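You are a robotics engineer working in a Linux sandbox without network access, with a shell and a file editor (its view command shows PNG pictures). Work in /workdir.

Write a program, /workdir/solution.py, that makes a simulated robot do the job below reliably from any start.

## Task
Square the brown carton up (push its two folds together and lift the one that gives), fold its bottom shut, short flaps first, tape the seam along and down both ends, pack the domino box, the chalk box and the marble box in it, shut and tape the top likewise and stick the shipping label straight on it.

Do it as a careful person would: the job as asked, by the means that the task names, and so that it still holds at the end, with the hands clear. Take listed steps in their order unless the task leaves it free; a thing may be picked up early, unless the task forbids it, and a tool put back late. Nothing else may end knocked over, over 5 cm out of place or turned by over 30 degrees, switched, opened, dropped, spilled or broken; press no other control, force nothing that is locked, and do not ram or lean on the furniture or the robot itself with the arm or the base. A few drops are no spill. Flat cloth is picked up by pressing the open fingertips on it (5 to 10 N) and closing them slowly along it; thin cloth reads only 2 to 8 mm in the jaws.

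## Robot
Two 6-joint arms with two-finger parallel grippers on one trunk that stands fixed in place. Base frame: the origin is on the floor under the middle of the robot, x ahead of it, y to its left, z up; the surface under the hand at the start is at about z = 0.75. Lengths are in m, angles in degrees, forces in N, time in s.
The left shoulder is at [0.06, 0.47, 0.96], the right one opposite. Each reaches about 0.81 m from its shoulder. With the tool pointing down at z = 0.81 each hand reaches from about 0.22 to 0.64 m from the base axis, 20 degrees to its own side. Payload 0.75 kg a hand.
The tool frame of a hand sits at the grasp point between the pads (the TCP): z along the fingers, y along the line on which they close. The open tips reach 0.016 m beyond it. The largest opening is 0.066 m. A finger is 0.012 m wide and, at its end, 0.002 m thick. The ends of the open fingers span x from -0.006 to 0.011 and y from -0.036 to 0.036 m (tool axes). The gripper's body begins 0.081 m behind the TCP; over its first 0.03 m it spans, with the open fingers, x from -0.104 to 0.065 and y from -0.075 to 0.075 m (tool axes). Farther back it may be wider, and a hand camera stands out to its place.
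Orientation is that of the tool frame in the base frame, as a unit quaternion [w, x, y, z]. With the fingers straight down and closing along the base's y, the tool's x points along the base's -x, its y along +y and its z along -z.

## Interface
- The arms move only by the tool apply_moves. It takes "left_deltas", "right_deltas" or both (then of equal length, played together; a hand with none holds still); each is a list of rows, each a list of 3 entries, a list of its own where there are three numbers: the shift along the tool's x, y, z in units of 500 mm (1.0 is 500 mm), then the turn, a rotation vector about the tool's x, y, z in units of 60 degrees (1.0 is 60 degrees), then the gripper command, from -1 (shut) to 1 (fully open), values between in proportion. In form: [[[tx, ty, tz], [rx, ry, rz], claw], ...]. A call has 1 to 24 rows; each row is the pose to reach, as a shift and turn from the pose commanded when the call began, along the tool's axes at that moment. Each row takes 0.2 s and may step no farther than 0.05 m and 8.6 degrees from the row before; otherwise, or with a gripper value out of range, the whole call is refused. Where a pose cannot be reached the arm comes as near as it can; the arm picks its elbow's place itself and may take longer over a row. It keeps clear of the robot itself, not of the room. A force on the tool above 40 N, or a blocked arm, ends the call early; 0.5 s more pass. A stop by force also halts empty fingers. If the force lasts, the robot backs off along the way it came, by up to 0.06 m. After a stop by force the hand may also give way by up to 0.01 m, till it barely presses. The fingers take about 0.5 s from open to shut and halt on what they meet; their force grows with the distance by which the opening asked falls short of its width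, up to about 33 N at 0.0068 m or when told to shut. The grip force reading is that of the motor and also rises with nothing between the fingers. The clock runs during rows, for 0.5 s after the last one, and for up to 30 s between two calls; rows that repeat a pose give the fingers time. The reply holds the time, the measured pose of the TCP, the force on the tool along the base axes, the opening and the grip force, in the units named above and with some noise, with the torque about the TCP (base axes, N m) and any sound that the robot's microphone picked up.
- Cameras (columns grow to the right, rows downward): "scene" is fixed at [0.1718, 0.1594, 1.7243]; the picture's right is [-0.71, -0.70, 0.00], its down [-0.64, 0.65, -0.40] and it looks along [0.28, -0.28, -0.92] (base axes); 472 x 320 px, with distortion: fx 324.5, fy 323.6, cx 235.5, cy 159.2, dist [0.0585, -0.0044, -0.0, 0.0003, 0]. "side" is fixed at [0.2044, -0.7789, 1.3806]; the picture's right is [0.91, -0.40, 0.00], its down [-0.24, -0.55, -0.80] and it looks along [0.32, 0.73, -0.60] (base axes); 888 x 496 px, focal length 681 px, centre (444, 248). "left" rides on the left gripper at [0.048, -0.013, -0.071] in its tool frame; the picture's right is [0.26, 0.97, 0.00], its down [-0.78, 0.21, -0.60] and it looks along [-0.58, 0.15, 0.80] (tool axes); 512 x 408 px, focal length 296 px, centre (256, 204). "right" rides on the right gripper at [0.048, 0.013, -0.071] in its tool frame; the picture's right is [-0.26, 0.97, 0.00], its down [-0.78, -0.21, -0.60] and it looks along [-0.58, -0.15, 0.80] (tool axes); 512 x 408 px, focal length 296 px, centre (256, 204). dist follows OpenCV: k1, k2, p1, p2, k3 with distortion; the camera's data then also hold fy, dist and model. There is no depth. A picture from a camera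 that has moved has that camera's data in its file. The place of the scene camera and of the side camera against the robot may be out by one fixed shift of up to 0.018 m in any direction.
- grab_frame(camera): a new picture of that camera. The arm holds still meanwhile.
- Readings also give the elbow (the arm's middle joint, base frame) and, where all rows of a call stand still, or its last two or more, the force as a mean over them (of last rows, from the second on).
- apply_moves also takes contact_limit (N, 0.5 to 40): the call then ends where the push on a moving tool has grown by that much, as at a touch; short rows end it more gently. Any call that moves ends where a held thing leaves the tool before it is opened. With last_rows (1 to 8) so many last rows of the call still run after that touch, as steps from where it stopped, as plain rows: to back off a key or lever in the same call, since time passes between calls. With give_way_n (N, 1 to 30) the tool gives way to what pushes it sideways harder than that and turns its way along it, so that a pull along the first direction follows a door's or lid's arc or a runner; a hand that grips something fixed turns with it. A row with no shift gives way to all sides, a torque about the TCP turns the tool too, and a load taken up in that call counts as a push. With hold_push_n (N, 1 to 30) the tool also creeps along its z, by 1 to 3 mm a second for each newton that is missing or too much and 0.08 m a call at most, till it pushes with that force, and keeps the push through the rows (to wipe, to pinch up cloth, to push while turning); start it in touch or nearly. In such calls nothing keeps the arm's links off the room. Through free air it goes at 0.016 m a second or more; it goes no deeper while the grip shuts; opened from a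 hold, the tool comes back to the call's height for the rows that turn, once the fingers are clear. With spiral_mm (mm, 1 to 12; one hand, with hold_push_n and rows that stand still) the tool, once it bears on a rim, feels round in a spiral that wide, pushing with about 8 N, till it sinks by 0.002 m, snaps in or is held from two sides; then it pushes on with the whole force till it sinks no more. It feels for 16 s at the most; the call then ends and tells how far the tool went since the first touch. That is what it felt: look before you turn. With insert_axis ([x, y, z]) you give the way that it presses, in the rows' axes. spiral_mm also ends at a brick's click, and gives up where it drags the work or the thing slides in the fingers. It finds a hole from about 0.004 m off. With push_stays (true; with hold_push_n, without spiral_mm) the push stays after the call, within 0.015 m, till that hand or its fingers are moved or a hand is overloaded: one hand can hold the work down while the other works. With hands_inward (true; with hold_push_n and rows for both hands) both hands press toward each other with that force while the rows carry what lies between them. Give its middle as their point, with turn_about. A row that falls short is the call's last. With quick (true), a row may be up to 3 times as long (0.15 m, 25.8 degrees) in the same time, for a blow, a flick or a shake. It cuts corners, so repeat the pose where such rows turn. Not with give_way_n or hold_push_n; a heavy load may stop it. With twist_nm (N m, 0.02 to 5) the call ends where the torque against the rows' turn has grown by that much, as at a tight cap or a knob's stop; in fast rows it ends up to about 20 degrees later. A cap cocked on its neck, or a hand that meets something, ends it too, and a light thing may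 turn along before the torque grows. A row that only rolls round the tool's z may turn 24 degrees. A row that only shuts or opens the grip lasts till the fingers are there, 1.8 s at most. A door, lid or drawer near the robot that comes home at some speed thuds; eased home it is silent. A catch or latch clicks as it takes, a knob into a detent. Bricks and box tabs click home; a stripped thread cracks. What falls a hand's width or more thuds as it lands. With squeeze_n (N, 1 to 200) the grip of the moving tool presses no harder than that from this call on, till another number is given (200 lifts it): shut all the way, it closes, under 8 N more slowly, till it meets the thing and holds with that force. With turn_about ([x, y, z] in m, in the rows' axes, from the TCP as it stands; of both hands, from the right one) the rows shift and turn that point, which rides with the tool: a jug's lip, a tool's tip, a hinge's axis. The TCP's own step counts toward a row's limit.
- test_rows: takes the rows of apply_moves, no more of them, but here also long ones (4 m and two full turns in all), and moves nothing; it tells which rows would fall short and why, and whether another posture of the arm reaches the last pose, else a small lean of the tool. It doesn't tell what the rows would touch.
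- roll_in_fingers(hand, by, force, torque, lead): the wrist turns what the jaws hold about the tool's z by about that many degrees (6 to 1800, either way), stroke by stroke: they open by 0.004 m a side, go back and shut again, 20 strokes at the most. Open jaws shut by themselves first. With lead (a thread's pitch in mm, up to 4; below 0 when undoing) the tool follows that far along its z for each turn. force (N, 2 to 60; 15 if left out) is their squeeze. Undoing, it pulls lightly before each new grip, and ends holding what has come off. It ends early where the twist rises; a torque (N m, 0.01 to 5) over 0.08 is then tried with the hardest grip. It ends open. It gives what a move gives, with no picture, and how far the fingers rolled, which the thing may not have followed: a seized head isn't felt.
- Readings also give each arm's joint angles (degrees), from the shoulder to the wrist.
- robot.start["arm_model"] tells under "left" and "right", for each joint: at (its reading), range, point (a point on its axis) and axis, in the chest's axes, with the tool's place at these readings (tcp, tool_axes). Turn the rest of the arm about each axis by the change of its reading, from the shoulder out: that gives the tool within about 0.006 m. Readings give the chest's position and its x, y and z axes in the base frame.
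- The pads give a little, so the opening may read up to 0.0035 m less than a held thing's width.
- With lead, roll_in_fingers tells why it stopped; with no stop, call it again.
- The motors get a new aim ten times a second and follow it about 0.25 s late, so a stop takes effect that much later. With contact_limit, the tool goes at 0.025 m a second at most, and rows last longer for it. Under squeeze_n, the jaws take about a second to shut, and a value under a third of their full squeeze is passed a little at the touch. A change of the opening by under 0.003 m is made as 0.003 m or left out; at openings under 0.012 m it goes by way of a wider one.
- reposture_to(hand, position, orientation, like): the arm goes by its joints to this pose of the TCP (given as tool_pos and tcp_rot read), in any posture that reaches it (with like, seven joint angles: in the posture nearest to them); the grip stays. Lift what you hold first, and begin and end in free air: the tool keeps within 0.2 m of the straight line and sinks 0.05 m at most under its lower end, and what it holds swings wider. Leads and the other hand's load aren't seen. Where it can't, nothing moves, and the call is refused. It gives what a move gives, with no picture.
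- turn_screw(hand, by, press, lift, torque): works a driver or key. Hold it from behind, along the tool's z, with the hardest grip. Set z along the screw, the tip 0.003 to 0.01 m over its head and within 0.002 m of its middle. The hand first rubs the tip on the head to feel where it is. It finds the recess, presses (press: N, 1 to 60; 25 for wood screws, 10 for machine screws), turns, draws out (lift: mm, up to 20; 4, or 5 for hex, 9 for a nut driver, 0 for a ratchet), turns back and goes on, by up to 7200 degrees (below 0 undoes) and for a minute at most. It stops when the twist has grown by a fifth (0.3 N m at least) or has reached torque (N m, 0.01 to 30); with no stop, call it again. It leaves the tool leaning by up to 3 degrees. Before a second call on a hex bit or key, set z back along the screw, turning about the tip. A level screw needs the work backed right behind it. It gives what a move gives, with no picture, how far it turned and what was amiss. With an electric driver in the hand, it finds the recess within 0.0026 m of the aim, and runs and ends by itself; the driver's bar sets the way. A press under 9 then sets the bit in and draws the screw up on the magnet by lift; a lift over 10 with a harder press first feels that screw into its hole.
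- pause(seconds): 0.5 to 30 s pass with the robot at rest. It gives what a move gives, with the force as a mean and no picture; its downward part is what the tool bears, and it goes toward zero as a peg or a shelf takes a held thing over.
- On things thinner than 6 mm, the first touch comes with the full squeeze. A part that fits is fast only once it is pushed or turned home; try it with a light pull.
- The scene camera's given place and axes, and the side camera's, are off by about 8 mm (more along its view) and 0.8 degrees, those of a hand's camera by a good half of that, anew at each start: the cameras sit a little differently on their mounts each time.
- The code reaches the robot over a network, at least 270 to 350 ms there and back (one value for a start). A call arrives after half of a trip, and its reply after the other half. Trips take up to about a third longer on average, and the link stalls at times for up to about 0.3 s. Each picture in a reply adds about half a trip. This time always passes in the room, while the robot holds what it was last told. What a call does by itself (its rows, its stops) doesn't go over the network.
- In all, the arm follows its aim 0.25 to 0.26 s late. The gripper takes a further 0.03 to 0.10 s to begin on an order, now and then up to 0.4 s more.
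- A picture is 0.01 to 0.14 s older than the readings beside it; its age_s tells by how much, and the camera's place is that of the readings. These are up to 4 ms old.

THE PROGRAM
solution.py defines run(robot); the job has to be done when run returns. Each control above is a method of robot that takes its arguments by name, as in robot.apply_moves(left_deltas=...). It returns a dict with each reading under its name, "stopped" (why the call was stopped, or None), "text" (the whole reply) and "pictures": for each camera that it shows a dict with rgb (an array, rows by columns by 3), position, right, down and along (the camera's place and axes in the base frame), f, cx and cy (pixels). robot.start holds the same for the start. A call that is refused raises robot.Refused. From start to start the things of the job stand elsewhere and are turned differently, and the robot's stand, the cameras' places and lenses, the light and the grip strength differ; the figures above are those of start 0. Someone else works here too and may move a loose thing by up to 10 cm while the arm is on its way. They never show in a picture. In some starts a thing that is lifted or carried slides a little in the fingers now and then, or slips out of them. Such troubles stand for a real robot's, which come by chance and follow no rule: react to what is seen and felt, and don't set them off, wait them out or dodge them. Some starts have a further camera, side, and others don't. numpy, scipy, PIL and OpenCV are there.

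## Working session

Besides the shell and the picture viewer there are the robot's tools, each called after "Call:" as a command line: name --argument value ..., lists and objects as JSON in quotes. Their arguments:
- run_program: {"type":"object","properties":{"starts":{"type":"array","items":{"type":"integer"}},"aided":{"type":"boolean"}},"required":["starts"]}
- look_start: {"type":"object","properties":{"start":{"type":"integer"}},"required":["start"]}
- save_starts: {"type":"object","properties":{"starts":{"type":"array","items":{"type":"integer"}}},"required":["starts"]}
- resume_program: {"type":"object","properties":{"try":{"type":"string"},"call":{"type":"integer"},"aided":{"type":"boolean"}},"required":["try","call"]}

Start 0 reads:
time: 0.0
left_tool_pos: [0.37, 0.1945, 0.9964]
left_tcp_rot: [-0.004, 0.001, 1.0, 0.004]
left_wrist_force: [0.0, 0.4, -0.9]
left_torque: [0.01, -0.02, 0.02]
left_finger_gap: 0.066
left_grasp_force: 0.0
left_joint angles: [41.6, 12.0, 0.0, 86.7, 0.1, 82.1, 41.4]
left_elbow: [0.15, 0.3899, 1.2411]
right_tool_pos: [0.336, -0.1112, 1.0409]
right_tcp_rot: [-0.004, -0.001, 1.0, -0.004]
right_wrist_force: [0.4, 0.1, 0.2]
right_torque: [-0.03, 0.01, 0.07]
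right_finger_gap: 0.066
right_grasp_force: 0.1
right_joint angles: [52.4, 19.4, 0.0, 67.4, 0.2, 94.0, 52.3]
right_elbow: [0.1552, -0.3471, 1.2229]
chest position: [-0.0001, -0.0, 0.9602]
chest axes: [[1.0, -0.0002, 0.0], [0.0002, 1.0, 0.0], [0.0, 0.0, 1.0]]
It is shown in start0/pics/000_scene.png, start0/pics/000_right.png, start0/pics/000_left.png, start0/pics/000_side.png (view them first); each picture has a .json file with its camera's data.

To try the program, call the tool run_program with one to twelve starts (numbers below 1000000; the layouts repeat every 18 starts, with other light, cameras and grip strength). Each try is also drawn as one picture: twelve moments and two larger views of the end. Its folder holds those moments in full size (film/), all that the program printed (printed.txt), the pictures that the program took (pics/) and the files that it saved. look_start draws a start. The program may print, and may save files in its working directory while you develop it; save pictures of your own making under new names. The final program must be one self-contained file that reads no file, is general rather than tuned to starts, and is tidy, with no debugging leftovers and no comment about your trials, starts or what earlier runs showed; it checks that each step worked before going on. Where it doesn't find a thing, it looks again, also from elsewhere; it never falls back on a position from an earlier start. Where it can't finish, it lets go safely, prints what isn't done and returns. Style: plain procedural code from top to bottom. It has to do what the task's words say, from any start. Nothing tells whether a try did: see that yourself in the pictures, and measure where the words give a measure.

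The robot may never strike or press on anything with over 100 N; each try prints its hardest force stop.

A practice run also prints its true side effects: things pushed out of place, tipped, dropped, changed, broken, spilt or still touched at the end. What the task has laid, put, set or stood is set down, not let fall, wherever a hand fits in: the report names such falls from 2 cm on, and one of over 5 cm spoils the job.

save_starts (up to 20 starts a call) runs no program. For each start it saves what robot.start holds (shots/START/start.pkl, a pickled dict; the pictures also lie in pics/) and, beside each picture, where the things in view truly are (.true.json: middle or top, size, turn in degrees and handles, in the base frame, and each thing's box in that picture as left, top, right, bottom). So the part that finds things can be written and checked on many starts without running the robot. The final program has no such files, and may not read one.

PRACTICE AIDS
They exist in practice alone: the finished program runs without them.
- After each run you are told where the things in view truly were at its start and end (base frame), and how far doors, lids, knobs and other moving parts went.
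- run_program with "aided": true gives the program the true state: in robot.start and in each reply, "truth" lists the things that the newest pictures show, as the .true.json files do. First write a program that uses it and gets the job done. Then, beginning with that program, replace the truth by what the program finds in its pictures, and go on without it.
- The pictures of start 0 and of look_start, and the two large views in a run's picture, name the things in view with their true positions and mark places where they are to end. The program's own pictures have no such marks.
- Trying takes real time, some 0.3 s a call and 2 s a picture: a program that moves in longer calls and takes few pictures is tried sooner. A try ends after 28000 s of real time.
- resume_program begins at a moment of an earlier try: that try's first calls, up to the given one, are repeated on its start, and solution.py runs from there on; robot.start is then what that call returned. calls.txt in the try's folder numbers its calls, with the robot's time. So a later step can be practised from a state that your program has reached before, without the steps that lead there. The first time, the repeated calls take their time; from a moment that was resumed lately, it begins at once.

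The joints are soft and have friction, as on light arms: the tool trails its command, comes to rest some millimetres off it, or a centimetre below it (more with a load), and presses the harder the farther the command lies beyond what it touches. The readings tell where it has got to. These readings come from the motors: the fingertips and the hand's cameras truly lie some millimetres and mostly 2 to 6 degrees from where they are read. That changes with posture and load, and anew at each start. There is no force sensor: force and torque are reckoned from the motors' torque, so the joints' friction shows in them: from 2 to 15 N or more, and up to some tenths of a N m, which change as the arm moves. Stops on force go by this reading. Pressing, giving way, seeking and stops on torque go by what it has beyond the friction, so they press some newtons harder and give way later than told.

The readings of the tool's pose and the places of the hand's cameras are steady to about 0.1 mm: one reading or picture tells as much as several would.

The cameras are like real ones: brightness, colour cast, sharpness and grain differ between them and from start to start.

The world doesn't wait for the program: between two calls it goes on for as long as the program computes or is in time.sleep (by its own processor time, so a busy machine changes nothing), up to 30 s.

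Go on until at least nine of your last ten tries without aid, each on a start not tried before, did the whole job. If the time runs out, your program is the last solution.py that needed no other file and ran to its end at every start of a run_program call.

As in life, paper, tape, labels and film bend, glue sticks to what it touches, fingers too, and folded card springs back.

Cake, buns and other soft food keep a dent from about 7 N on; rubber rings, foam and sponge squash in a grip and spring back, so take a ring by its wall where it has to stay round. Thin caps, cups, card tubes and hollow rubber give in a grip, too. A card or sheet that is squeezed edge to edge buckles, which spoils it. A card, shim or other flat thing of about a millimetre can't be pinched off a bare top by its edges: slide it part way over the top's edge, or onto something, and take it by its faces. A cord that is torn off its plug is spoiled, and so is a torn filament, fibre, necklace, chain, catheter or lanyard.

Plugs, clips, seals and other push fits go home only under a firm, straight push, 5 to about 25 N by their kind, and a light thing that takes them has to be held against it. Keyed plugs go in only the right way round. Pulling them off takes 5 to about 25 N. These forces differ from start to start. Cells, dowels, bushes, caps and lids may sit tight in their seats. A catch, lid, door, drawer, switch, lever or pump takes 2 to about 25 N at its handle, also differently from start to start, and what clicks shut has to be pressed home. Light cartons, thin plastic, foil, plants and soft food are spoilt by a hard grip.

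```bash
cd /workdir; ls -laR . | head -60; for f in start0/pics/*.json; do echo $f; cat $f; echo; done; nproc; free -g; python3 -V
```

```text
.:
total 16
drwxr-xr-x  4 agent agent 4096 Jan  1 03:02 .
drwxr-xr-x 22 root  root  4096 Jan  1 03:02 ..
drwxr-xr-x  2 agent agent 4096 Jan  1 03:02 pics
drwxr-xr-x  3 agent agent 4096 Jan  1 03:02 start0

./pics:
total 8
drwxr-xr-x 2 agent agent 4096 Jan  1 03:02 .
drwxr-xr-x 4 agent agent 4096 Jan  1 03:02 ..

./start0:
total 12
drwxr-xr-x 3 agent agent 4096 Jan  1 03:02 .
drwxr-xr-x 4 agent agent 4096 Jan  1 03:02 ..
drwxr-xr-x 2 agent agent 4096 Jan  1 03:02 pics

./start0/pics:
total 1516
drwxr-xr-x 2 agent agent   4096 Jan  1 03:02 .
drwxr-xr-x 3 agent agent   4096 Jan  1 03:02 ..
-rw-r--r-- 1 agent agent    198 Jan  1  1970 000_left.json
-rw-r--r-- 1 agent agent 298047 Jan  1  1970 000_left.png
-rw-r--r-- 1 agent agent    200 Jan  1  1970 000_right.json
-rw-r--r-- 1 agent agent 289932 Jan  1  1970 000_right.png
-rw-r--r-- 1 agent agent    274 Jan  1  1970 000_scene.json
-rw-r--r-- 1 agent agent 267060 Jan  1  1970 000_scene.png
-rw-r--r-- 1 agent agent    198 Jan  1  1970 000_side.json
-rw-r--r-- 1 agent agent 663996 Jan  1  1970 000_side.png
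start0/pics/000_left.json
{"position": [0.3231, 0.1813, 1.0678], "right": [-0.2548, 0.9669, 0.0097], "down": [0.7817, 0.2002, 0.5908], "along": [0.5693, 0.1581, -0.8068], "f": 296.5, "cx": 256.0, "cy": 204.0, "age_s": 0.095}
start0/pics/000_right.json
{"position": [0.2888, -0.0983, 1.1126], "right": [0.2543, 0.9671, -0.011], "down": [0.7819, -0.1989, 0.5909], "along": [0.5693, -0.1588, -0.8067], "f": 296.5, "cx": 256.0, "cy": 204.0, "age_s": 0.084}
start0/pics/000_scene.json
{"position": [0.1718, 0.1594, 1.7243], "right": [-0.7129, -0.7013, 0.0], "down": [-0.6432, 0.6539, -0.3984], "along": [0.2794, -0.284, -0.9172], "f": 324.5, "cx": 235.5, "cy": 159.2, "fy": 323.6, "dist": [0.0585, -0.0044, -0.0, 0.0003, 0], "model": "radial", "age_s": 0.081}
start0/pics/000_side.json
{"position": [0.2044, -0.7789, 1.3806], "right": [0.9147, -0.4042, 0.0], "down": [-0.2413, -0.546, -0.8023], "along": [0.3243, 0.7338, -0.5969], "f": 681.4, "cx": 444.0, "cy": 248.0, "age_s": 0.112}
2
               total        used        free      shared  buff/cache   available
Mem:               3           0           3           0           0           3
Swap:              0           0           0
Python 3.13.15
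```

View /workdir/start0/pics/000_scene.png

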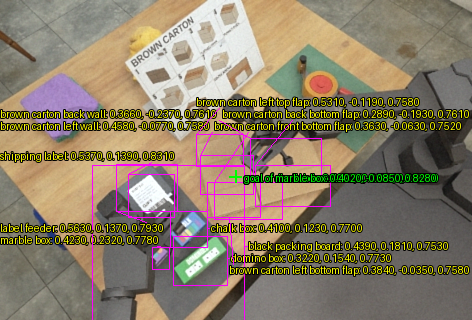

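View /workdir/start0/pics/000_side.png

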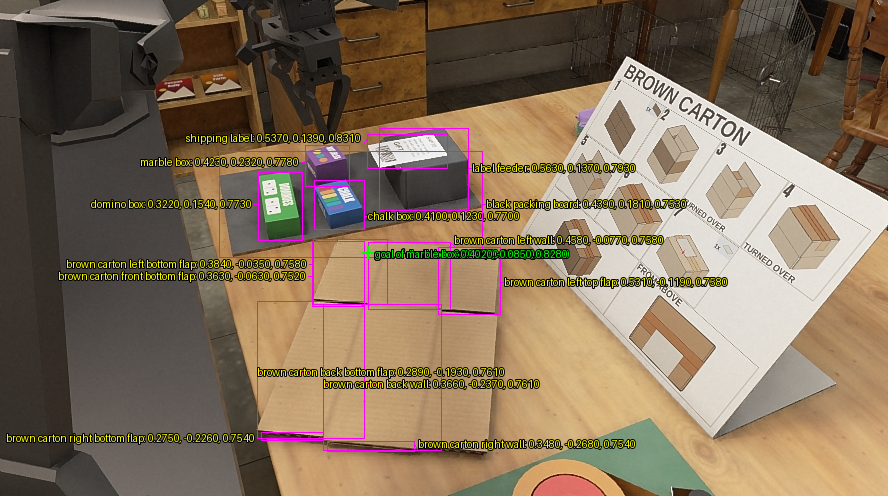

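View /workdir/start0/pics/000_left.png

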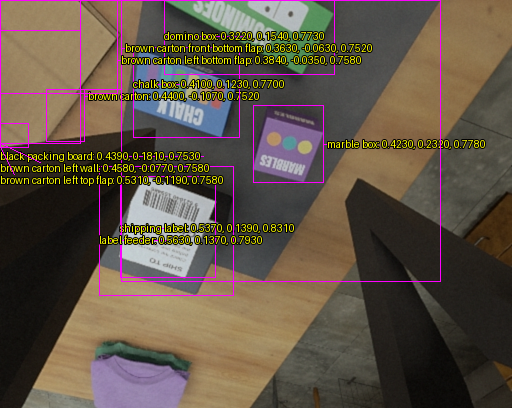

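View /workdir/start0/pics/000_right.png

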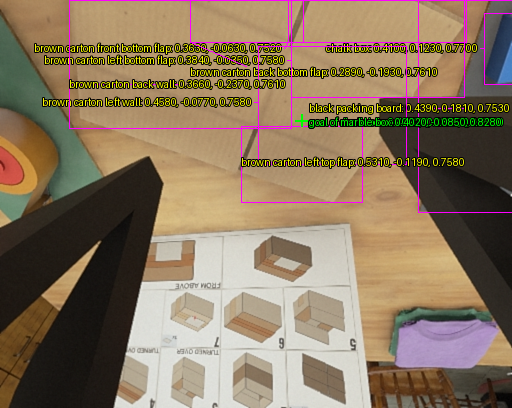

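Call:
save_starts --starts '[0,1,2,3,4,5,6,7,8,9,10,11,12,13,14,15,16,17]'

```text
shots/0: start.pkl, pics/000_scene.true.json, pics/000_right.true.json, pics/000_left.true.json, pics/000_side.true.json
shots/1: start.pkl, pics/000_scene.true.json, pics/000_right.true.json, pics/000_left.true.json, pics/000_side.true.json
shots/2: start.pkl, pics/000_scene.true.json, pics/000_right.true.json, pics/000_left.true.json, pics/000_side.true.json
shots/3: start.pkl, pics/000_scene.true.json, pics/000_right.true.json, pics/000_left.true.json, pics/000_side.true.json
shots/4: start.pkl, pics/000_scene.true.json, pics/000_right.true.json, pics/000_left.true.json, pics/000_side.true.json
shots/5: start.pkl, pics/000_scene.true.json, pics/000_right.true.json, pics/000_left.true.json, pics/000_side.true.json
shots/6: start.pkl, pics/000_scene.true.json, pics/000_right.true.json, pics/000_left.true.json, pics/000_side.true.json
shots/7: start.pkl, pics/000_scene.true.json, pics/000_right.true.json, pics/000_left.true.json, pics/000_side.true.json
shots/8: start.pkl, pics/000_scene.true.json, pics/000_right.true.json, pics/000_left.true.json, pics/000_side.true.json
shots/9: start.pkl, pics/000_scene.true.json, pics/000_right.true.json, pics/000_left.true.json, pics/000_side.true.json
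shots/10: start.pkl, pics/000_scene.true.json, pics/000_right.true.json, pics/000_left.true.json, pics/000_side.true.json
shots/11: start.pkl, pics/000_scene.true.json, pics/000_right.true.json, pics/000_left.true.json, pics/000_side.true.json
shots/12: start.pkl, pics/000_scene.true.json, pics/000_right.true.json, pics/000_left.true.json, pics/000_side.true.json
shots/13: start.pkl, pics/000_scene.true.json, pics/000_right.true.json, pics/000_left.true.json, pics/000_side.true.json
shots/14: start.pkl, pics/000_scene.true.json, pics/000_right.true.json, pics/000_left.true.json, pics/000_side.true.json
shots/15: start.pkl, pics/000_scene.true.json, pics/000_right.true.json, pics/000_left.true.json, pics/000_side.true.json
shots/16: start.pkl, pics/000_scene.true.json, pics/000_right.true.json, pics/000_left.true.json, pics/000_side.true.json
shots/17: start.pkl, pics/000_scene.true.json, pics/000_right.true.json, pics/000_left.true.json, pics/000_side.true.json
```

```bash
cd /workdir; ls -R shots/0; for c in scene side right left; do echo == $c; python3 -c "
import json
d=json.load(open('shots/0/pics/000_$c.true.json'))
print(type(d))
for t in (d if isinstance(d,list) else d.items()): print(t)
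"; done; python3 -c "
import pickle
d=pickle.load(open('shots/0/start.pkl','rb'))
for k,v in d.items():
    if k=='pictures':
        for c,p in v.items(): print(c,{a:(b if a!='rgb' else b.shape) for a,b in p.items()})
    else: print(k,':',v)
"; pip list 2>/dev/null
```

```text
shots/0:
pics
start.pkl

shots/0/pics:
000_left.json
000_left.png
000_left.true.json
000_right.json
000_right.png
000_right.true.json
000_scene.json
000_scene.png
000_scene.true.json
000_side.json
000_side.png
000_side.true.json
== scene
<class 'dict'>
('time_s', 0.0)
('things', [{'name': 'brown carton', 'centre': [0.44, -0.107, 0.752], 'size': [0.22, 0.101, 0.004], 'yaw': -120.0, 'tilt': 0, 'foot_top_z': [0.75, 0.753]}, {'name': 'domino box', 'centre': [0.322, 0.154, 0.773], 'size': [0.14, 0.05, 0.034], 'yaw': -97.0, 'tilt': 0, 'foot_top_z': [0.756, 0.79], 'box': [173, 236, 227, 285]}, {'name': 'brown carton inside', 'top': [0.402, -0.085, 0.828], 'size': [0.208, 0.138], 'yaw': -120.0}, {'name': 'chalk box', 'centre': [0.41, 0.123, 0.77], 'size': [0.09, 0.054, 0.028], 'yaw': -90.0, 'tilt': 0, 'foot_top_z': [0.756, 0.784], 'box': [170, 211, 207, 247]}, {'name': 'marble box', 'centre': [0.423, 0.232, 0.778], 'size': [0.055, 0.055, 0.045], 'yaw': -86.0, 'tilt': 0, 'foot_top_z': [0.756, 0.801], 'box': [152, 247, 169, 269]}, {'name': 'shipping label', 'centre': [0.537, 0.139, 0.831], 'size': [0.076, 0.114, 0.0], 'yaw': -94.0, 'tilt': 0, 'foot_top_z': [0.83, 0.832], 'box': [128, 174, 174, 217]}, {'name': 'black packing board', 'centre': [0.439, 0.181, 0.753], 'size': [0.24, 0.4, 0.006], 'yaw': -94.0, 'tilt': 0, 'foot_top_z': [0.75, 0.756], 'box': [92, 165, 244, 322]}, {'name': 'brown carton front bottom flap', 'centre': [0.363, -0.063, 0.752], 'handles': [[0.355, -0.017, 0.752]], 'moves': 'turns', 'axis':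 [0.5, 0.87, 0.0], 'pivot': [0.396, -0.082, 0.752], 'now': 0.0, 'shut_open': [90.0, 0.0], 'box': [214, 182, 282, 219]}, {'name': 'label feeder', 'centre': [0.563, 0.137, 0.793], 'size': [0.12, 0.118, 0.075], 'yaw': -94.0, 'tilt': 0, 'foot_top_z': [0.756, 0.831], 'box': [116, 164, 177, 211]}, {'name': 'brown carton left bottom flap', 'centre': [0.384, -0.035, 0.758], 'handles': [[0.346, -0.041, 0.759]], 'moves': 'turns', 'axis': [-0.5, -0.87, 0.03], 'pivot': [0.417, -0.054, 0.758], 'now': 0.0, 'shut_open': [90.0, 0.0], 'box': [207, 182, 260, 217]}, {'name': 'brown carton back bottom flap', 'centre': [0.289, -0.193, 0.761], 'handles': [[0.245, -0.21, 0.761]], 'moves': 'turns', 'axis': [-0.5, -0.87, 0.0], 'pivot': [0.322, -0.212, 0.761], 'now': 0.0, 'shut_open': [90.0, 0.0], 'box': [255, 165, 330, 206]}, {'name': 'brown carton left wall', 'centre': [0.458, -0.077, 0.758], 'moves': 'turns', 'axis': [-0.87, 0.5, 0.0], 'pivot': [0.42, -0.142, 0.759], 'now': 2.0, 'shut_open': [90.0, 0.0], 'box': [200, 155, 253, 194]}, {'name': 'brown carton back wall', 'centre': [0.366, -0.237, 0.761], 'moves': 'turns', 'axis': [-0.87, 0.5, 0.0], 'pivot': [0.311, -0.333, 0.759], 'now': 178.0, 'shut_open': [90.0, 0.0], 'box': [250, 138, 321, 182]}, {'name': 'brown carton right bottom flap', 'centre': [0.275, -0.226, 0.754], 'handles': [[0.261, -0.19, 0.754]], 'moves': 'turns', 'axis': [0.5, 0.87, -0.03], 'pivot': [0.308, -0.245, 0.754], 'now': -0.0, 'shut_open': [90.0, 0.0]}, {'name': 'brown carton right wall', 'centre': [0.348, -0.268, 0.754], 'moves': 'turns', 'axis': [-0.87, 0.5, 0.0], 'pivot': [0.386, -0.203, 0.753], 'now': 2.0, 'shut_open': [90.0, 0.0]}, {'name': 'brown carton left top flap', 'centre': [0.531, -0.119, 0.758], 'handles': [[0.557, -0.134, 0.758]], 'moves': 'turns', 'axis': [0.5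, 0.87, -0.03], 'pivot': [0.498, -0.1, 0.758], 'now': 0.0, 'shut_open': [90.0, 0.0], 'box': [196, 134, 243, 166]}])
== side
<class 'dict'>
('time_s', 0.0)
('things', [{'name': 'brown carton', 'centre': [0.44, -0.107, 0.752], 'size': [0.22, 0.101, 0.004], 'yaw': -120.0, 'tilt': 0, 'foot_top_z': [0.75, 0.753]}, {'name': 'domino box', 'centre': [0.322, 0.154, 0.773], 'size': [0.14, 0.05, 0.034], 'yaw': -97.0, 'tilt': 0, 'foot_top_z': [0.756, 0.79], 'box': [258, 172, 302, 240]}, {'name': 'brown carton inside', 'top': [0.402, -0.085, 0.828], 'size': [0.208, 0.138], 'yaw': -120.0}, {'name': 'chalk box', 'centre': [0.41, 0.123, 0.77], 'size': [0.09, 0.054, 0.028], 'yaw': -90.0, 'tilt': 0, 'foot_top_z': [0.756, 0.784], 'box': [314, 180, 364, 229]}, {'name': 'marble box', 'centre': [0.423, 0.232, 0.778], 'size': [0.055, 0.055, 0.045], 'yaw': -86.0, 'tilt': 0, 'foot_top_z': [0.756, 0.801], 'box': [305, 145, 349, 186]}, {'name': 'shipping label', 'centre': [0.537, 0.139, 0.831], 'size': [0.076, 0.114, 0.0], 'yaw': -94.0, 'tilt': 0, 'foot_top_z': [0.83, 0.832], 'box': [367, 134, 447, 168]}, {'name': 'black packing board', 'centre': [0.439, 0.181, 0.753], 'size': [0.24, 0.4, 0.006], 'yaw': -94.0, 'tilt': 0, 'foot_top_z': [0.75, 0.756], 'box': [219, 151, 482, 257]}, {'name': 'brown carton front bottom flap', 'centre': [0.363, -0.063, 0.752], 'handles': [[0.355, -0.017, 0.752]], 'moves': 'turns', 'axis': [0.5, 0.87, 0.0], 'pivot': [0.396, -0.082, 0.752], 'now': 0.0, 'shut_open': [90.0, 0.0], 'box': [312, 241, 364, 306]}, {'name': 'label feeder', 'centre': [0.563, 0.137, 0.793], 'size': [0.12, 0.118, 0.075], 'yaw': -94.0, 'tilt': 0, 'foot_top_z': [0.756, 0.831], 'box': [379, 128, 468, 210]}, {'name': 'brown carton left bottom flap', 'centre': [0.384, -0.035, 0.758], 'handles': [[0.346,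 -0.041, 0.759]], 'moves': 'turns', 'axis': [-0.5, -0.87, 0.03], 'pivot': [0.417, -0.054, 0.758], 'now': 0.0, 'shut_open': [90.0, 0.0], 'box': [313, 239, 387, 304]}, {'name': 'brown carton back bottom flap', 'centre': [0.289, -0.193, 0.761], 'handles': [[0.245, -0.21, 0.761]], 'moves': 'turns', 'axis': [-0.5, -0.87, 0.0], 'pivot': [0.322, -0.212, 0.761], 'now': 0.0, 'shut_open': [90.0, 0.0], 'box': [257, 301, 364, 438]}, {'name': 'brown carton left wall', 'centre': [0.458, -0.077, 0.758], 'moves': 'turns', 'axis': [-0.87, 0.5, 0.0], 'pivot': [0.42, -0.142, 0.759], 'now': 2.0, 'shut_open': [90.0, 0.0], 'box': [368, 242, 450, 309]}, {'name': 'brown carton back wall', 'centre': [0.366, -0.237, 0.761], 'moves': 'turns', 'axis': [-0.87, 0.5, 0.0], 'pivot': [0.311, -0.333, 0.759], 'now': 178.0, 'shut_open': [90.0, 0.0], 'box': [323, 304, 441, 450]}, {'name': 'brown carton right bottom flap', 'centre': [0.275, -0.226, 0.754], 'handles': [[0.261, -0.19, 0.754]], 'moves': 'turns', 'axis': [0.5, 0.87, -0.03], 'pivot': [0.308, -0.245, 0.754], 'now': -0.0, 'shut_open': [90.0, 0.0], 'box': [261, 432, 323, 440]}, {'name': 'brown carton right wall', 'centre': [0.348, -0.268, 0.754], 'moves': 'turns', 'axis': [-0.87, 0.5, 0.0], 'pivot': [0.386, -0.203, 0.753], 'now': 2.0, 'shut_open': [90.0, 0.0], 'box': [327, 441, 414, 451]}, {'name': 'brown carton left top flap', 'centre': [0.531, -0.119, 0.758], 'handles': [[0.557, -0.134, 0.758]], 'moves': 'turns', 'axis': [0.5, 0.87, -0.03], 'pivot': [0.498, -0.1, 0.758], 'now': 0.0, 'shut_open': [90.0, 0.0], 'box': [438, 247, 500, 314]}])
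== right
<class 'dict'>
('time_s', 0.0)
('things', [{'name': 'brown carton', 'centre': [0.44, -0.107, 0.752], 'size': [0.22, 0.101, 0.004], 'yaw': -120.0, 'tilt': 0, 'foot_top_z': [0.75, 0.753]}, {'name': 'domino box', 'centre': [0.322, 0.154, 0.773], 'size': [0.14, 0.05, 0.034], 'yaw': -97.0, 'tilt': 0, 'foot_top_z': [0.756, 0.79]}, {'name': 'brown carton inside', 'top': [0.402, -0.085, 0.828], 'size': [0.208, 0.138], 'yaw': -120.0}, {'name': 'chalk box', 'centre': [0.41, 0.123, 0.77], 'size': [0.09, 0.054, 0.028], 'yaw': -90.0, 'tilt': 0, 'foot_top_z': [0.756, 0.784], 'box': [484, 13, 512, 84]}, {'name': 'marble box', 'centre': [0.423, 0.232, 0.778], 'size': [0.055, 0.055, 0.045], 'yaw': -86.0, 'tilt': 0, 'foot_top_z': [0.756, 0.801]}, {'name': 'shipping label', 'centre': [0.537, 0.139, 0.831], 'size': [0.076, 0.114, 0.0], 'yaw': -94.0, 'tilt': 0, 'foot_top_z': [0.83, 0.832]}, {'name': 'black packing board', 'centre': [0.439, 0.181, 0.753], 'size': [0.24, 0.4, 0.006], 'yaw': -94.0, 'tilt': 0, 'foot_top_z': [0.75, 0.756], 'box': [418, 0, 512, 212]}, {'name': 'brown carton front bottom flap', 'centre': [0.363, -0.063, 0.752], 'handles': [[0.355, -0.017, 0.752]], 'moves': 'turns', 'axis': [0.5, 0.87, 0.0], 'pivot': [0.396, -0.082, 0.752], 'now': 0.0, 'shut_open': [90.0, 0.0], 'box': [288, 0, 466, 42]}, {'name': 'label feeder', 'centre': [0.563, 0.137, 0.793], 'size': [0.12, 0.118, 0.075], 'yaw': -94.0, 'tilt': 0, 'foot_top_z': [0.756, 0.831]}, {'name': 'brown carton left bottom flap', 'centre': [0.384, -0.035, 0.758], 'handles': [[0.346, -0.041, 0.759]], 'moves': 'turns', 'axis': [-0.5, -0.87, 0.03], 'pivot': [0.417, -0.054, 0.758], 'now': 0.0, 'shut_open': [90.0, 0.0], 'box': [291, 0, 464, 97]}, {'name': 'brown carton back bottom flap', 'centre': [0.289, -0.193, 0.761],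 'handles': [[0.245, -0.21, 0.761]], 'moves': 'turns', 'axis': [-0.5, -0.87, 0.0], 'pivot': [0.322, -0.212, 0.761], 'now': 0.0, 'shut_open': [90.0, 0.0], 'box': [190, 0, 303, 42]}, {'name': 'brown carton left wall', 'centre': [0.458, -0.077, 0.758], 'moves': 'turns', 'axis': [-0.87, 0.5, 0.0], 'pivot': [0.42, -0.142, 0.759], 'now': 2.0, 'shut_open': [90.0, 0.0], 'box': [258, 46, 406, 164]}, {'name': 'brown carton back wall', 'centre': [0.366, -0.237, 0.761], 'moves': 'turns', 'axis': [-0.87, 0.5, 0.0], 'pivot': [0.311, -0.333, 0.759], 'now': 178.0, 'shut_open': [90.0, 0.0], 'box': [69, 0, 291, 128]}, {'name': 'brown carton right bottom flap', 'centre': [0.275, -0.226, 0.754], 'handles': [[0.261, -0.19, 0.754]], 'moves': 'turns', 'axis': [0.5, 0.87, -0.03], 'pivot': [0.308, -0.245, 0.754], 'now': -0.0, 'shut_open': [90.0, 0.0]}, {'name': 'brown carton right wall', 'centre': [0.348, -0.268, 0.754], 'moves': 'turns', 'axis': [-0.87, 0.5, 0.0], 'pivot': [0.386, -0.203, 0.753], 'now': 2.0, 'shut_open': [90.0, 0.0]}, {'name': 'brown carton left top flap', 'centre': [0.531, -0.119, 0.758], 'handles': [[0.557, -0.134, 0.758]], 'moves': 'turns', 'axis': [0.5, 0.87, -0.03], 'pivot': [0.498, -0.1, 0.758], 'now': 0.0, 'shut_open': [90.0, 0.0], 'box': [241, 126, 362, 202]}])
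== left
<class 'dict'>
('time_s', 0.0)
('things', [{'name': 'brown carton', 'centre': [0.44, -0.107, 0.752], 'size': [0.22, 0.101, 0.004], 'yaw': -120.0, 'tilt': 0, 'foot_top_z': [0.75, 0.753], 'box': [46, 89, 84, 141]}, {'name': 'domino box', 'centre': [0.322, 0.154, 0.773], 'size': [0.14, 0.05, 0.034], 'yaw': -97.0, 'tilt': 0, 'foot_top_z': [0.756, 0.79], 'box': [164, 0, 334, 74]}, {'name': 'brown carton inside', 'top': [0.402, -0.085, 0.828], 'size': [0.208, 0.138], 'yaw': -120.0}, {'name': 'chalk box', 'centre': [0.41, 0.123, 0.77], 'size': [0.09, 0.054, 0.028], 'yaw': -90.0, 'tilt': 0, 'foot_top_z': [0.756, 0.784], 'box': [133, 47, 239, 137]}, {'name': 'marble box', 'centre': [0.423, 0.232, 0.778], 'size': [0.055, 0.055, 0.045], 'yaw': -86.0, 'tilt': 0, 'foot_top_z': [0.756, 0.801], 'box': [253, 105, 323, 182]}, {'name': 'shipping label', 'centre': [0.537, 0.139, 0.831], 'size': [0.076, 0.114, 0.0], 'yaw': -94.0, 'tilt': 0, 'foot_top_z': [0.83, 0.832], 'box': [120, 176, 215, 277]}, {'name': 'black packing board', 'centre': [0.439, 0.181, 0.753], 'size': [0.24, 0.4, 0.006], 'yaw': -94.0, 'tilt': 0, 'foot_top_z': [0.75, 0.756], 'box': [121, 0, 440, 281]}, {'name': 'brown carton front bottom flap', 'centre': [0.363, -0.063, 0.752], 'handles': [[0.355, -0.017, 0.752]], 'moves': 'turns', 'axis': [0.5, 0.87, 0.0], 'pivot': [0.396, -0.082, 0.752], 'now': 0.0, 'shut_open': [90.0, 0.0], 'box': [80, 0, 121, 89]}, {'name': 'label feeder', 'centre': [0.563, 0.137, 0.793], 'size': [0.12, 0.118, 0.075], 'yaw': -94.0, 'tilt': 0, 'foot_top_z': [0.756, 0.831], 'box': [99, 166, 233, 295]}, {'name': 'brown carton left bottom flap', 'centre': [0.384, -0.035, 0.758], 'handles': [[0.346, -0.041, 0.759]], 'moves': 'turns', 'axis': [-0.5, -0.87, 0.03], 'pivot': [0.417, -0.054, 0.758], 'now':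 0.0, 'shut_open': [90.0, 0.0], 'box': [0, 0, 117, 93]}, {'name': 'brown carton back bottom flap', 'centre': [0.289, -0.193, 0.761], 'handles': [[0.245, -0.21, 0.761]], 'moves': 'turns', 'axis': [-0.5, -0.87, 0.0], 'pivot': [0.322, -0.212, 0.761], 'now': 0.0, 'shut_open': [90.0, 0.0]}, {'name': 'brown carton left wall', 'centre': [0.458, -0.077, 0.758], 'moves': 'turns', 'axis': [-0.87, 0.5, 0.0], 'pivot': [0.42, -0.142, 0.759], 'now': 2.0, 'shut_open': [90.0, 0.0], 'box': [0, 30, 80, 143]}, {'name': 'brown carton back wall', 'centre': [0.366, -0.237, 0.761], 'moves': 'turns', 'axis': [-0.87, 0.5, 0.0], 'pivot': [0.311, -0.333, 0.759], 'now': 178.0, 'shut_open': [90.0, 0.0]}, {'name': 'brown carton right bottom flap', 'centre': [0.275, -0.226, 0.754], 'handles': [[0.261, -0.19, 0.754]], 'moves': 'turns', 'axis': [0.5, 0.87, -0.03], 'pivot': [0.308, -0.245, 0.754], 'now': -0.0, 'shut_open': [90.0, 0.0]}, {'name': 'brown carton right wall', 'centre': [0.348, -0.268, 0.754], 'moves': 'turns', 'axis': [-0.87, 0.5, 0.0], 'pivot': [0.386, -0.203, 0.753], 'now': 2.0, 'shut_open': [90.0, 0.0]}, {'name': 'brown carton left top flap', 'centre': [0.531, -0.119, 0.758], 'handles': [[0.557, -0.134, 0.758]], 'moves': 'turns', 'axis': [0.5, 0.87, -0.03], 'pivot': [0.498, -0.1, 0.758], 'now': 0.0, 'shut_open': [90.0, 0.0], 'box': [0, 123, 28, 147]}])
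stopped : None
text : time: 0.0
left_tool_pos: [0.37, 0.1945, 0.9964]
left_tcp_rot: [-0.004, 0.001, 1.0, 0.004]
left_wrist_force: [0.0, 0.4, -0.9]
left_torque: [0.01, -0.02, 0.02]
left_finger_gap: 0.066
left_grasp_force: 0.0
left_joint angles: [41.6, 12.0, 0.0, 86.7, 0.1, 82.1, 41.4]
left_elbow: [0.15, 0.3899, 1.2411]
right_tool_pos: [0.336, -0.1112, 1.0409]
right_tcp_rot: [-0.004, -0.001, 1.0, -0.004]
right_wrist_force: [0.4, 0.1, 0.2]
right_torque: [-0.03, 0.01, 0.07]
right_finger_gap: 0.066
right_grasp_force: 0.1
right_joint angles: [52.4, 19.4, 0.0, 67.4, 0.2, 94.0, 52.3]
right_elbow: [0.1552, -0.3471, 1.2229]
chest position: [-0.0001, -0.0, 0.9602]
chest axes: [[1.0, -0.0002, 0.0], [0.0002, 1.0, 0.0], [0.0, 0.0, 1.0]]
time : 0.0
left_tool_pos : [0.37, 0.1945, 0.9964]
left_tcp_rot : [-0.004, 0.001, 1.0, 0.004]
left_wrist_force : [0.0, 0.4, -0.9]
left_torque : [0.01, -0.02, 0.02]
left_finger_gap : 0.066
left_grasp_force : 0.0
left_joint angles : [41.6, 12.0, 0.0, 86.7, 0.1, 82.1, 41.4]
left_elbow : [0.15, 0.3899, 1.2411]
right_tool_pos : [0.336, -0.1112, 1.0409]
right_tcp_rot : [-0.004, -0.001, 1.0, -0.004]
right_wrist_force : [0.4, 0.1, 0.2]
right_torque : [-0.03, 0.01, 0.07]
right_finger_gap : 0.066
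right_grasp_force : 0.1
right_joint angles : [52.4, 19.4, 0.0, 67.4, 0.2, 94.0, 52.3]
right_elbow : [0.1552, -0.3471, 1.2229]
chest position : [-0.0001, -0.0, 0.9602]
chest axes : [[1.0, -0.0002, 0.0], [0.0002, 1.0, 0.0], [0.0, 0.0, 1.0]]
scene {'position': array([0.1718, 0.1594, 1.7243]), 'right': array([-0.7129, -0.7013,  0.    ]), 'down': array([-0.6432,  0.6539, -0.3984]), 'along': array([ 0.2794, -0.284 , -0.9172]), 'f': 324.5, 'cx': 235.5, 'cy': 159.2, 'fy': 323.6, 'dist': array([ 0.0585, -0.0044, -0.    ,  0.0003,  0.    ]), 'model': 'radial', 'age_s': 0.081, 'rgb': (320, 472, 3)}
right {'position': array([ 0.2888, -0.0983,  1.1126]), 'right': array([ 0.2543,  0.9671, -0.011 ]), 'down': array([ 0.7819, -0.1989,  0.5909]), 'along': array([ 0.5693, -0.1588, -0.8067]), 'f': 296.5, 'cx': 256.0, 'cy': 204.0, 'age_s': 0.084, 'rgb': (408, 512, 3)}
left {'position': array([0.3231, 0.1813, 1.0678]), 'right': array([-0.2548,  0.9669,  0.0097]), 'down': array([0.7817, 0.2002, 0.5908]), 'along': array([ 0.5693,  0.1581, -0.8068]), 'f': 296.5, 'cx': 256.0, 'cy': 204.0, 'age_s': 0.095, 'rgb': (408, 512, 3)}
side {'position': array([ 0.2044, -0.7789,  1.3806]), 'right': array([ 0.9147, -0.4042,  0.    ]), 'down': array([-0.2413, -0.546 , -0.8023]), 'along': array([ 0.3243,  0.7338, -0.5969]), 'f': 681.4, 'cx': 444.0, 'cy': 248.0, 'age_s': 0.112, 'rgb': (496, 888, 3)}
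arm_model : {'left': {'at': [41.59, 11.96, 0.0, 86.66, 0.08, 82.09, 41.43], 'range': [[-175.0, 175.0], [-104.0, 70.0], [0.0, 0.0], [2.0, 178.0], [-175.0, 175.0], [-105.0, 126.0], [-175.0, 175.0]], 'point': [[0.06, 0.47, -0.0481], [0.06, 0.47, 0.0], [0.06, 0.47, 0.0], [0.1501, 0.3901, 0.2811], [0.298, 0.2588, 0.2512], [0.3719, 0.1932, 0.2362], [0.3709, 0.1939, 0.1315]], 'axis': [[0.0, 0.0, -1.0], [0.6637, 0.748, 0.0], [0.0, 0.0, 0.0], [0.6637, 0.748, 0.0], [-0.7395, 0.6563, 0.1498], [0.6636, 0.7481, -0.0013], [0.0102, -0.0072, 0.9999]], 'slides': [False, False, False, False, False, False, False], 'tcp': [0.37, 0.1946, 0.0365], 'tool_axes': [[-1.0, 0.0016, 0.0094], [0.0017, 1.0, 0.0072], [-0.0094, 0.0072, -0.9999]]}, 'right': {'at': [52.38, 19.37, 0.0, 67.37, 0.16, 94.03, 52.27], 'range': [[-175.0, 175.0], [-104.0, 70.0], [0.0, 0.0], [2.0, 178.0], [-175.0, 175.0], [-105.0, 126.0], [-175.0, 175.0]], 'point': [[0.06, -0.47, -0.048], [0.06, -0.47, 0.0], [0.06, -0.47, 0.0], [0.155, -0.3467, 0.2633], [0.2769, -0.1886, 0.2747], [0.3379, -0.1095, 0.2804], [0.3368, -0.1104, 0.1757]], 'axis': [[0.0, 0.0, 1.0], [-0.792, 0.6105, 0.0], [0.0, 0.0, 0.0], [-0.792, 0.6105, 0.0], [0.6095, 0.7907, 0.057], [-0.7921, 0.6104, 0.0027], [-0.0102, -0.0088, -0.9999]], 'slides': [False, False, False, False, False, False, False], 'tcp': [0.3359, -0.1113, 0.0807], 'tool_axes': [[-1.0, -0.0012, 0.0095], [-0.0013, 1.0, -0.0088], [-0.0094, -0.0088, -0.9999]]}}
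```

```bash
cd /workdir; pip list 2>/dev/null; python3 -c "import cv2,scipy,numpy,PIL;print(cv2.__version__,scipy.__version__,numpy.__version__,PIL.__version__)"; python3 -c "import matplotlib" ; python3 -c "import mujoco"; python3 - <<'E'
import pickle,numpy as np,cv2
ims=[]
for s in range(18):
    d=pickle.load(open(f'shots/{s}/start.pkl','rb'))
    print(s,{c:p['rgb'].shape for c,p in d['pictures'].items()}, np.round(d['pictures']['scene']['position'],2), np.round(d['pictures']['side']['position'],2) if 'side' in d['pictures'] else None, d['left_tool_pos'],d['right_tool_pos'],d['chest position'])
d=pickle.load(open(f'shots/0/start.pkl','rb'))
import os
os.makedirs('v',exist_ok=True)
for c,p in d['pictures'].items():
    cv2.imwrite(f'v/s0_{c}.png',cv2.resize(p['rgb'][:,:,::-1],None,fx=2,fy=2,interpolation=cv2.INTER_CUBIC))
E
```

```text
4.12.0 1.16.1 2.3.5 12.3.0
0 {'scene': (320, 472, 3), 'right': (408, 512, 3), 'left': (408, 512, 3), 'side': (496, 888, 3)} [0.17 0.16 1.72] [ 0.2  -0.78  1.38] [0.37, 0.1945, 0.9964] [0.336, -0.1112, 1.0409] [-0.0001, -0.0, 0.9602]
1 {'scene': (320, 472, 3), 'right': (408, 512, 3), 'left': (408, 512, 3), 'side': (496, 888, 3)} [0.13 0.26 1.73] [ 0.09 -0.91  1.66] [0.3886, 0.3582, 0.9913] [0.3506, -0.0446, 0.966] [-0.0001, -0.0001, 0.96]
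2 {'scene': (320, 472, 3), 'right': (408, 512, 3), 'left': (408, 512, 3), 'side': (496, 888, 3)} [ 0.27 -0.36  1.68] [-0.01  0.46  1.87] [0.3232, 0.1456, 1.0088] [0.3272, -0.1365, 0.999] [-0.0, -0.0001, 0.9598]
3 {'scene': (320, 472, 3), 'right': (408, 512, 3), 'left': (408, 512, 3), 'side': (496, 888, 3)} [0.25 0.2  1.76] [ 0.65 -0.63  1.5 ] [0.4496, 0.3309, 1.0018] [0.3353, -0.1131, 1.0134] [0.0, 0.0002, 0.9601]
4 {'scene': (320, 472, 3), 'right': (408, 512, 3), 'left': (408, 512, 3), 'side': (496, 888, 3)} [ 0.27 -0.36  1.69] [0.07 0.58 1.83] [0.3916, 0.1478, 0.9677] [0.3181, -0.1564, 1.0284] [-0.0002, -0.0, 0.9598]
5 {'scene': (320, 472, 3), 'right': (408, 512, 3), 'left': (408, 512, 3), 'side': (496, 888, 3)} [ 0.14 -0.01  2.1 ] [ 0.02 -0.75  1.34] [0.3323, 0.1213, 1.0184] [0.4095, -0.2582, 1.0103] [0.0, 0.0001, 0.96]
6 {'scene': (320, 472, 3), 'right': (408, 512, 3), 'left': (408, 512, 3), 'side': (496, 888, 3)} [0.22 0.36 1.72] [0.04 1.03 1.57] [0.3393, 0.2915, 1.0439] [0.343, -0.0853, 0.9672] [0.0, 0.0, 0.96]
7 {'scene': (320, 472, 3), 'right': (408, 512, 3), 'left': (408, 512, 3), 'side': (496, 888, 3)} [ 0.29 -0.31  1.68] [0.17 0.62 1.34] [0.3792, 0.1764, 0.99] [0.3432, -0.0863, 0.9862] [0.0001, -0.0, 0.9601]
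8 {'scene': (320, 472, 3), 'right': (408, 512, 3), 'left': (408, 512, 3), 'side': (496, 888, 3)} [ 0.29 -0.11  1.73] [ 0.26 -0.78  1.78] [0.3591, 0.2146, 1.0322] [0.3438, -0.0834, 1.0115] [0.0, 0.0, 0.9602]
9 {'scene': (320, 472, 3), 'right': (408, 512, 3), 'left': (408, 512, 3), 'side': (496, 888, 3)} [0.2  0.05 1.73] [ 0.11 -0.63  1.47] [0.3081, 0.1745, 1.0686] [0.2687, -0.1086, 1.0695] [0.0001, 0.0002, 0.96]
10 {'scene': (320, 472, 3), 'right': (408, 512, 3), 'left': (408, 512, 3), 'side': (496, 888, 3)} [ 0.24 -0.22  1.71] [0.28 0.65 1.38] [0.3019, 0.1861, 1.0935] [0.2739, -0.0963, 1.0662] [-0.0001, 0.0001, 0.9601]
11 {'scene': (320, 472, 3), 'right': (408, 512, 3), 'left': (408, 512, 3), 'side': (496, 888, 3)} [ 0.15 -0.51  2.03] [ 0.36 -0.77  1.45] [0.345, 0.0805, 0.9668] [0.3218, -0.1477, 1.0493] [-0.0, 0.0001, 0.96]
12 {'scene': (320, 472, 3), 'right': (408, 512, 3), 'left': (408, 512, 3), 'side': (496, 888, 3)} [ 0.32 -0.39  1.74] [ 0.22 -1.02  1.68] [0.364, 0.2065, 1.0152] [0.3346, -0.1143, 0.9999] [0.0003, 0.0001, 0.9599]
13 {'scene': (320, 472, 3), 'right': (408, 512, 3), 'left': (408, 512, 3), 'side': (496, 888, 3)} [0.55 0.   1.75] [ 0.27 -0.74  1.48] [0.3381, 0.1044, 1.0162] [0.3109, -0.1694, 1.0643] [0.0, -0.0, 0.9601]
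14 {'scene': (320, 472, 3), 'right': (408, 512, 3), 'left': (408, 512, 3), 'side': (496, 888, 3)} [0.54 0.01 2.07] [ 0.17 -0.68  1.45] [0.3354, 0.1149, 1.0479] [0.3235, -0.1429, 1.0063] [0.0002, 0.0002, 0.9601]
15 {'scene': (320, 472, 3), 'right': (408, 512, 3), 'left': (408, 512, 3), 'side': (496, 888, 3)} [0.18 0.14 1.72] [1.04 0.04 1.39] [0.4347, 0.3558, 1.0058] [0.3436, -0.0846, 0.9664] [0.0001, -0.0001, 0.9599]
16 {'scene': (320, 472, 3), 'right': (408, 512, 3), 'left': (408, 512, 3), 'side': (496, 888, 3)} [0.49 0.04 1.71] [0.05 0.93 1.5 ] [0.3151, 0.1627, 1.0483] [0.2795, -0.0774, 1.0762] [0.0, -0.0, 0.96]
17 {'scene': (320, 472, 3), 'right': (408, 512, 3), 'left': (408, 512, 3), 'side': (496, 888, 3)} [ 0.18 -0.06  1.75] [ 0.13 -0.68  1.53] [0.3513, 0.0452, 0.9926] [0.3042, -0.1813, 1.0765] [0.0, -0.0001, 0.96]Traceback (most recent call last):
  File "<string>", line 1, in <module>
    import matplotlib
ModuleNotFoundError: No module named 'matplotlib'
```

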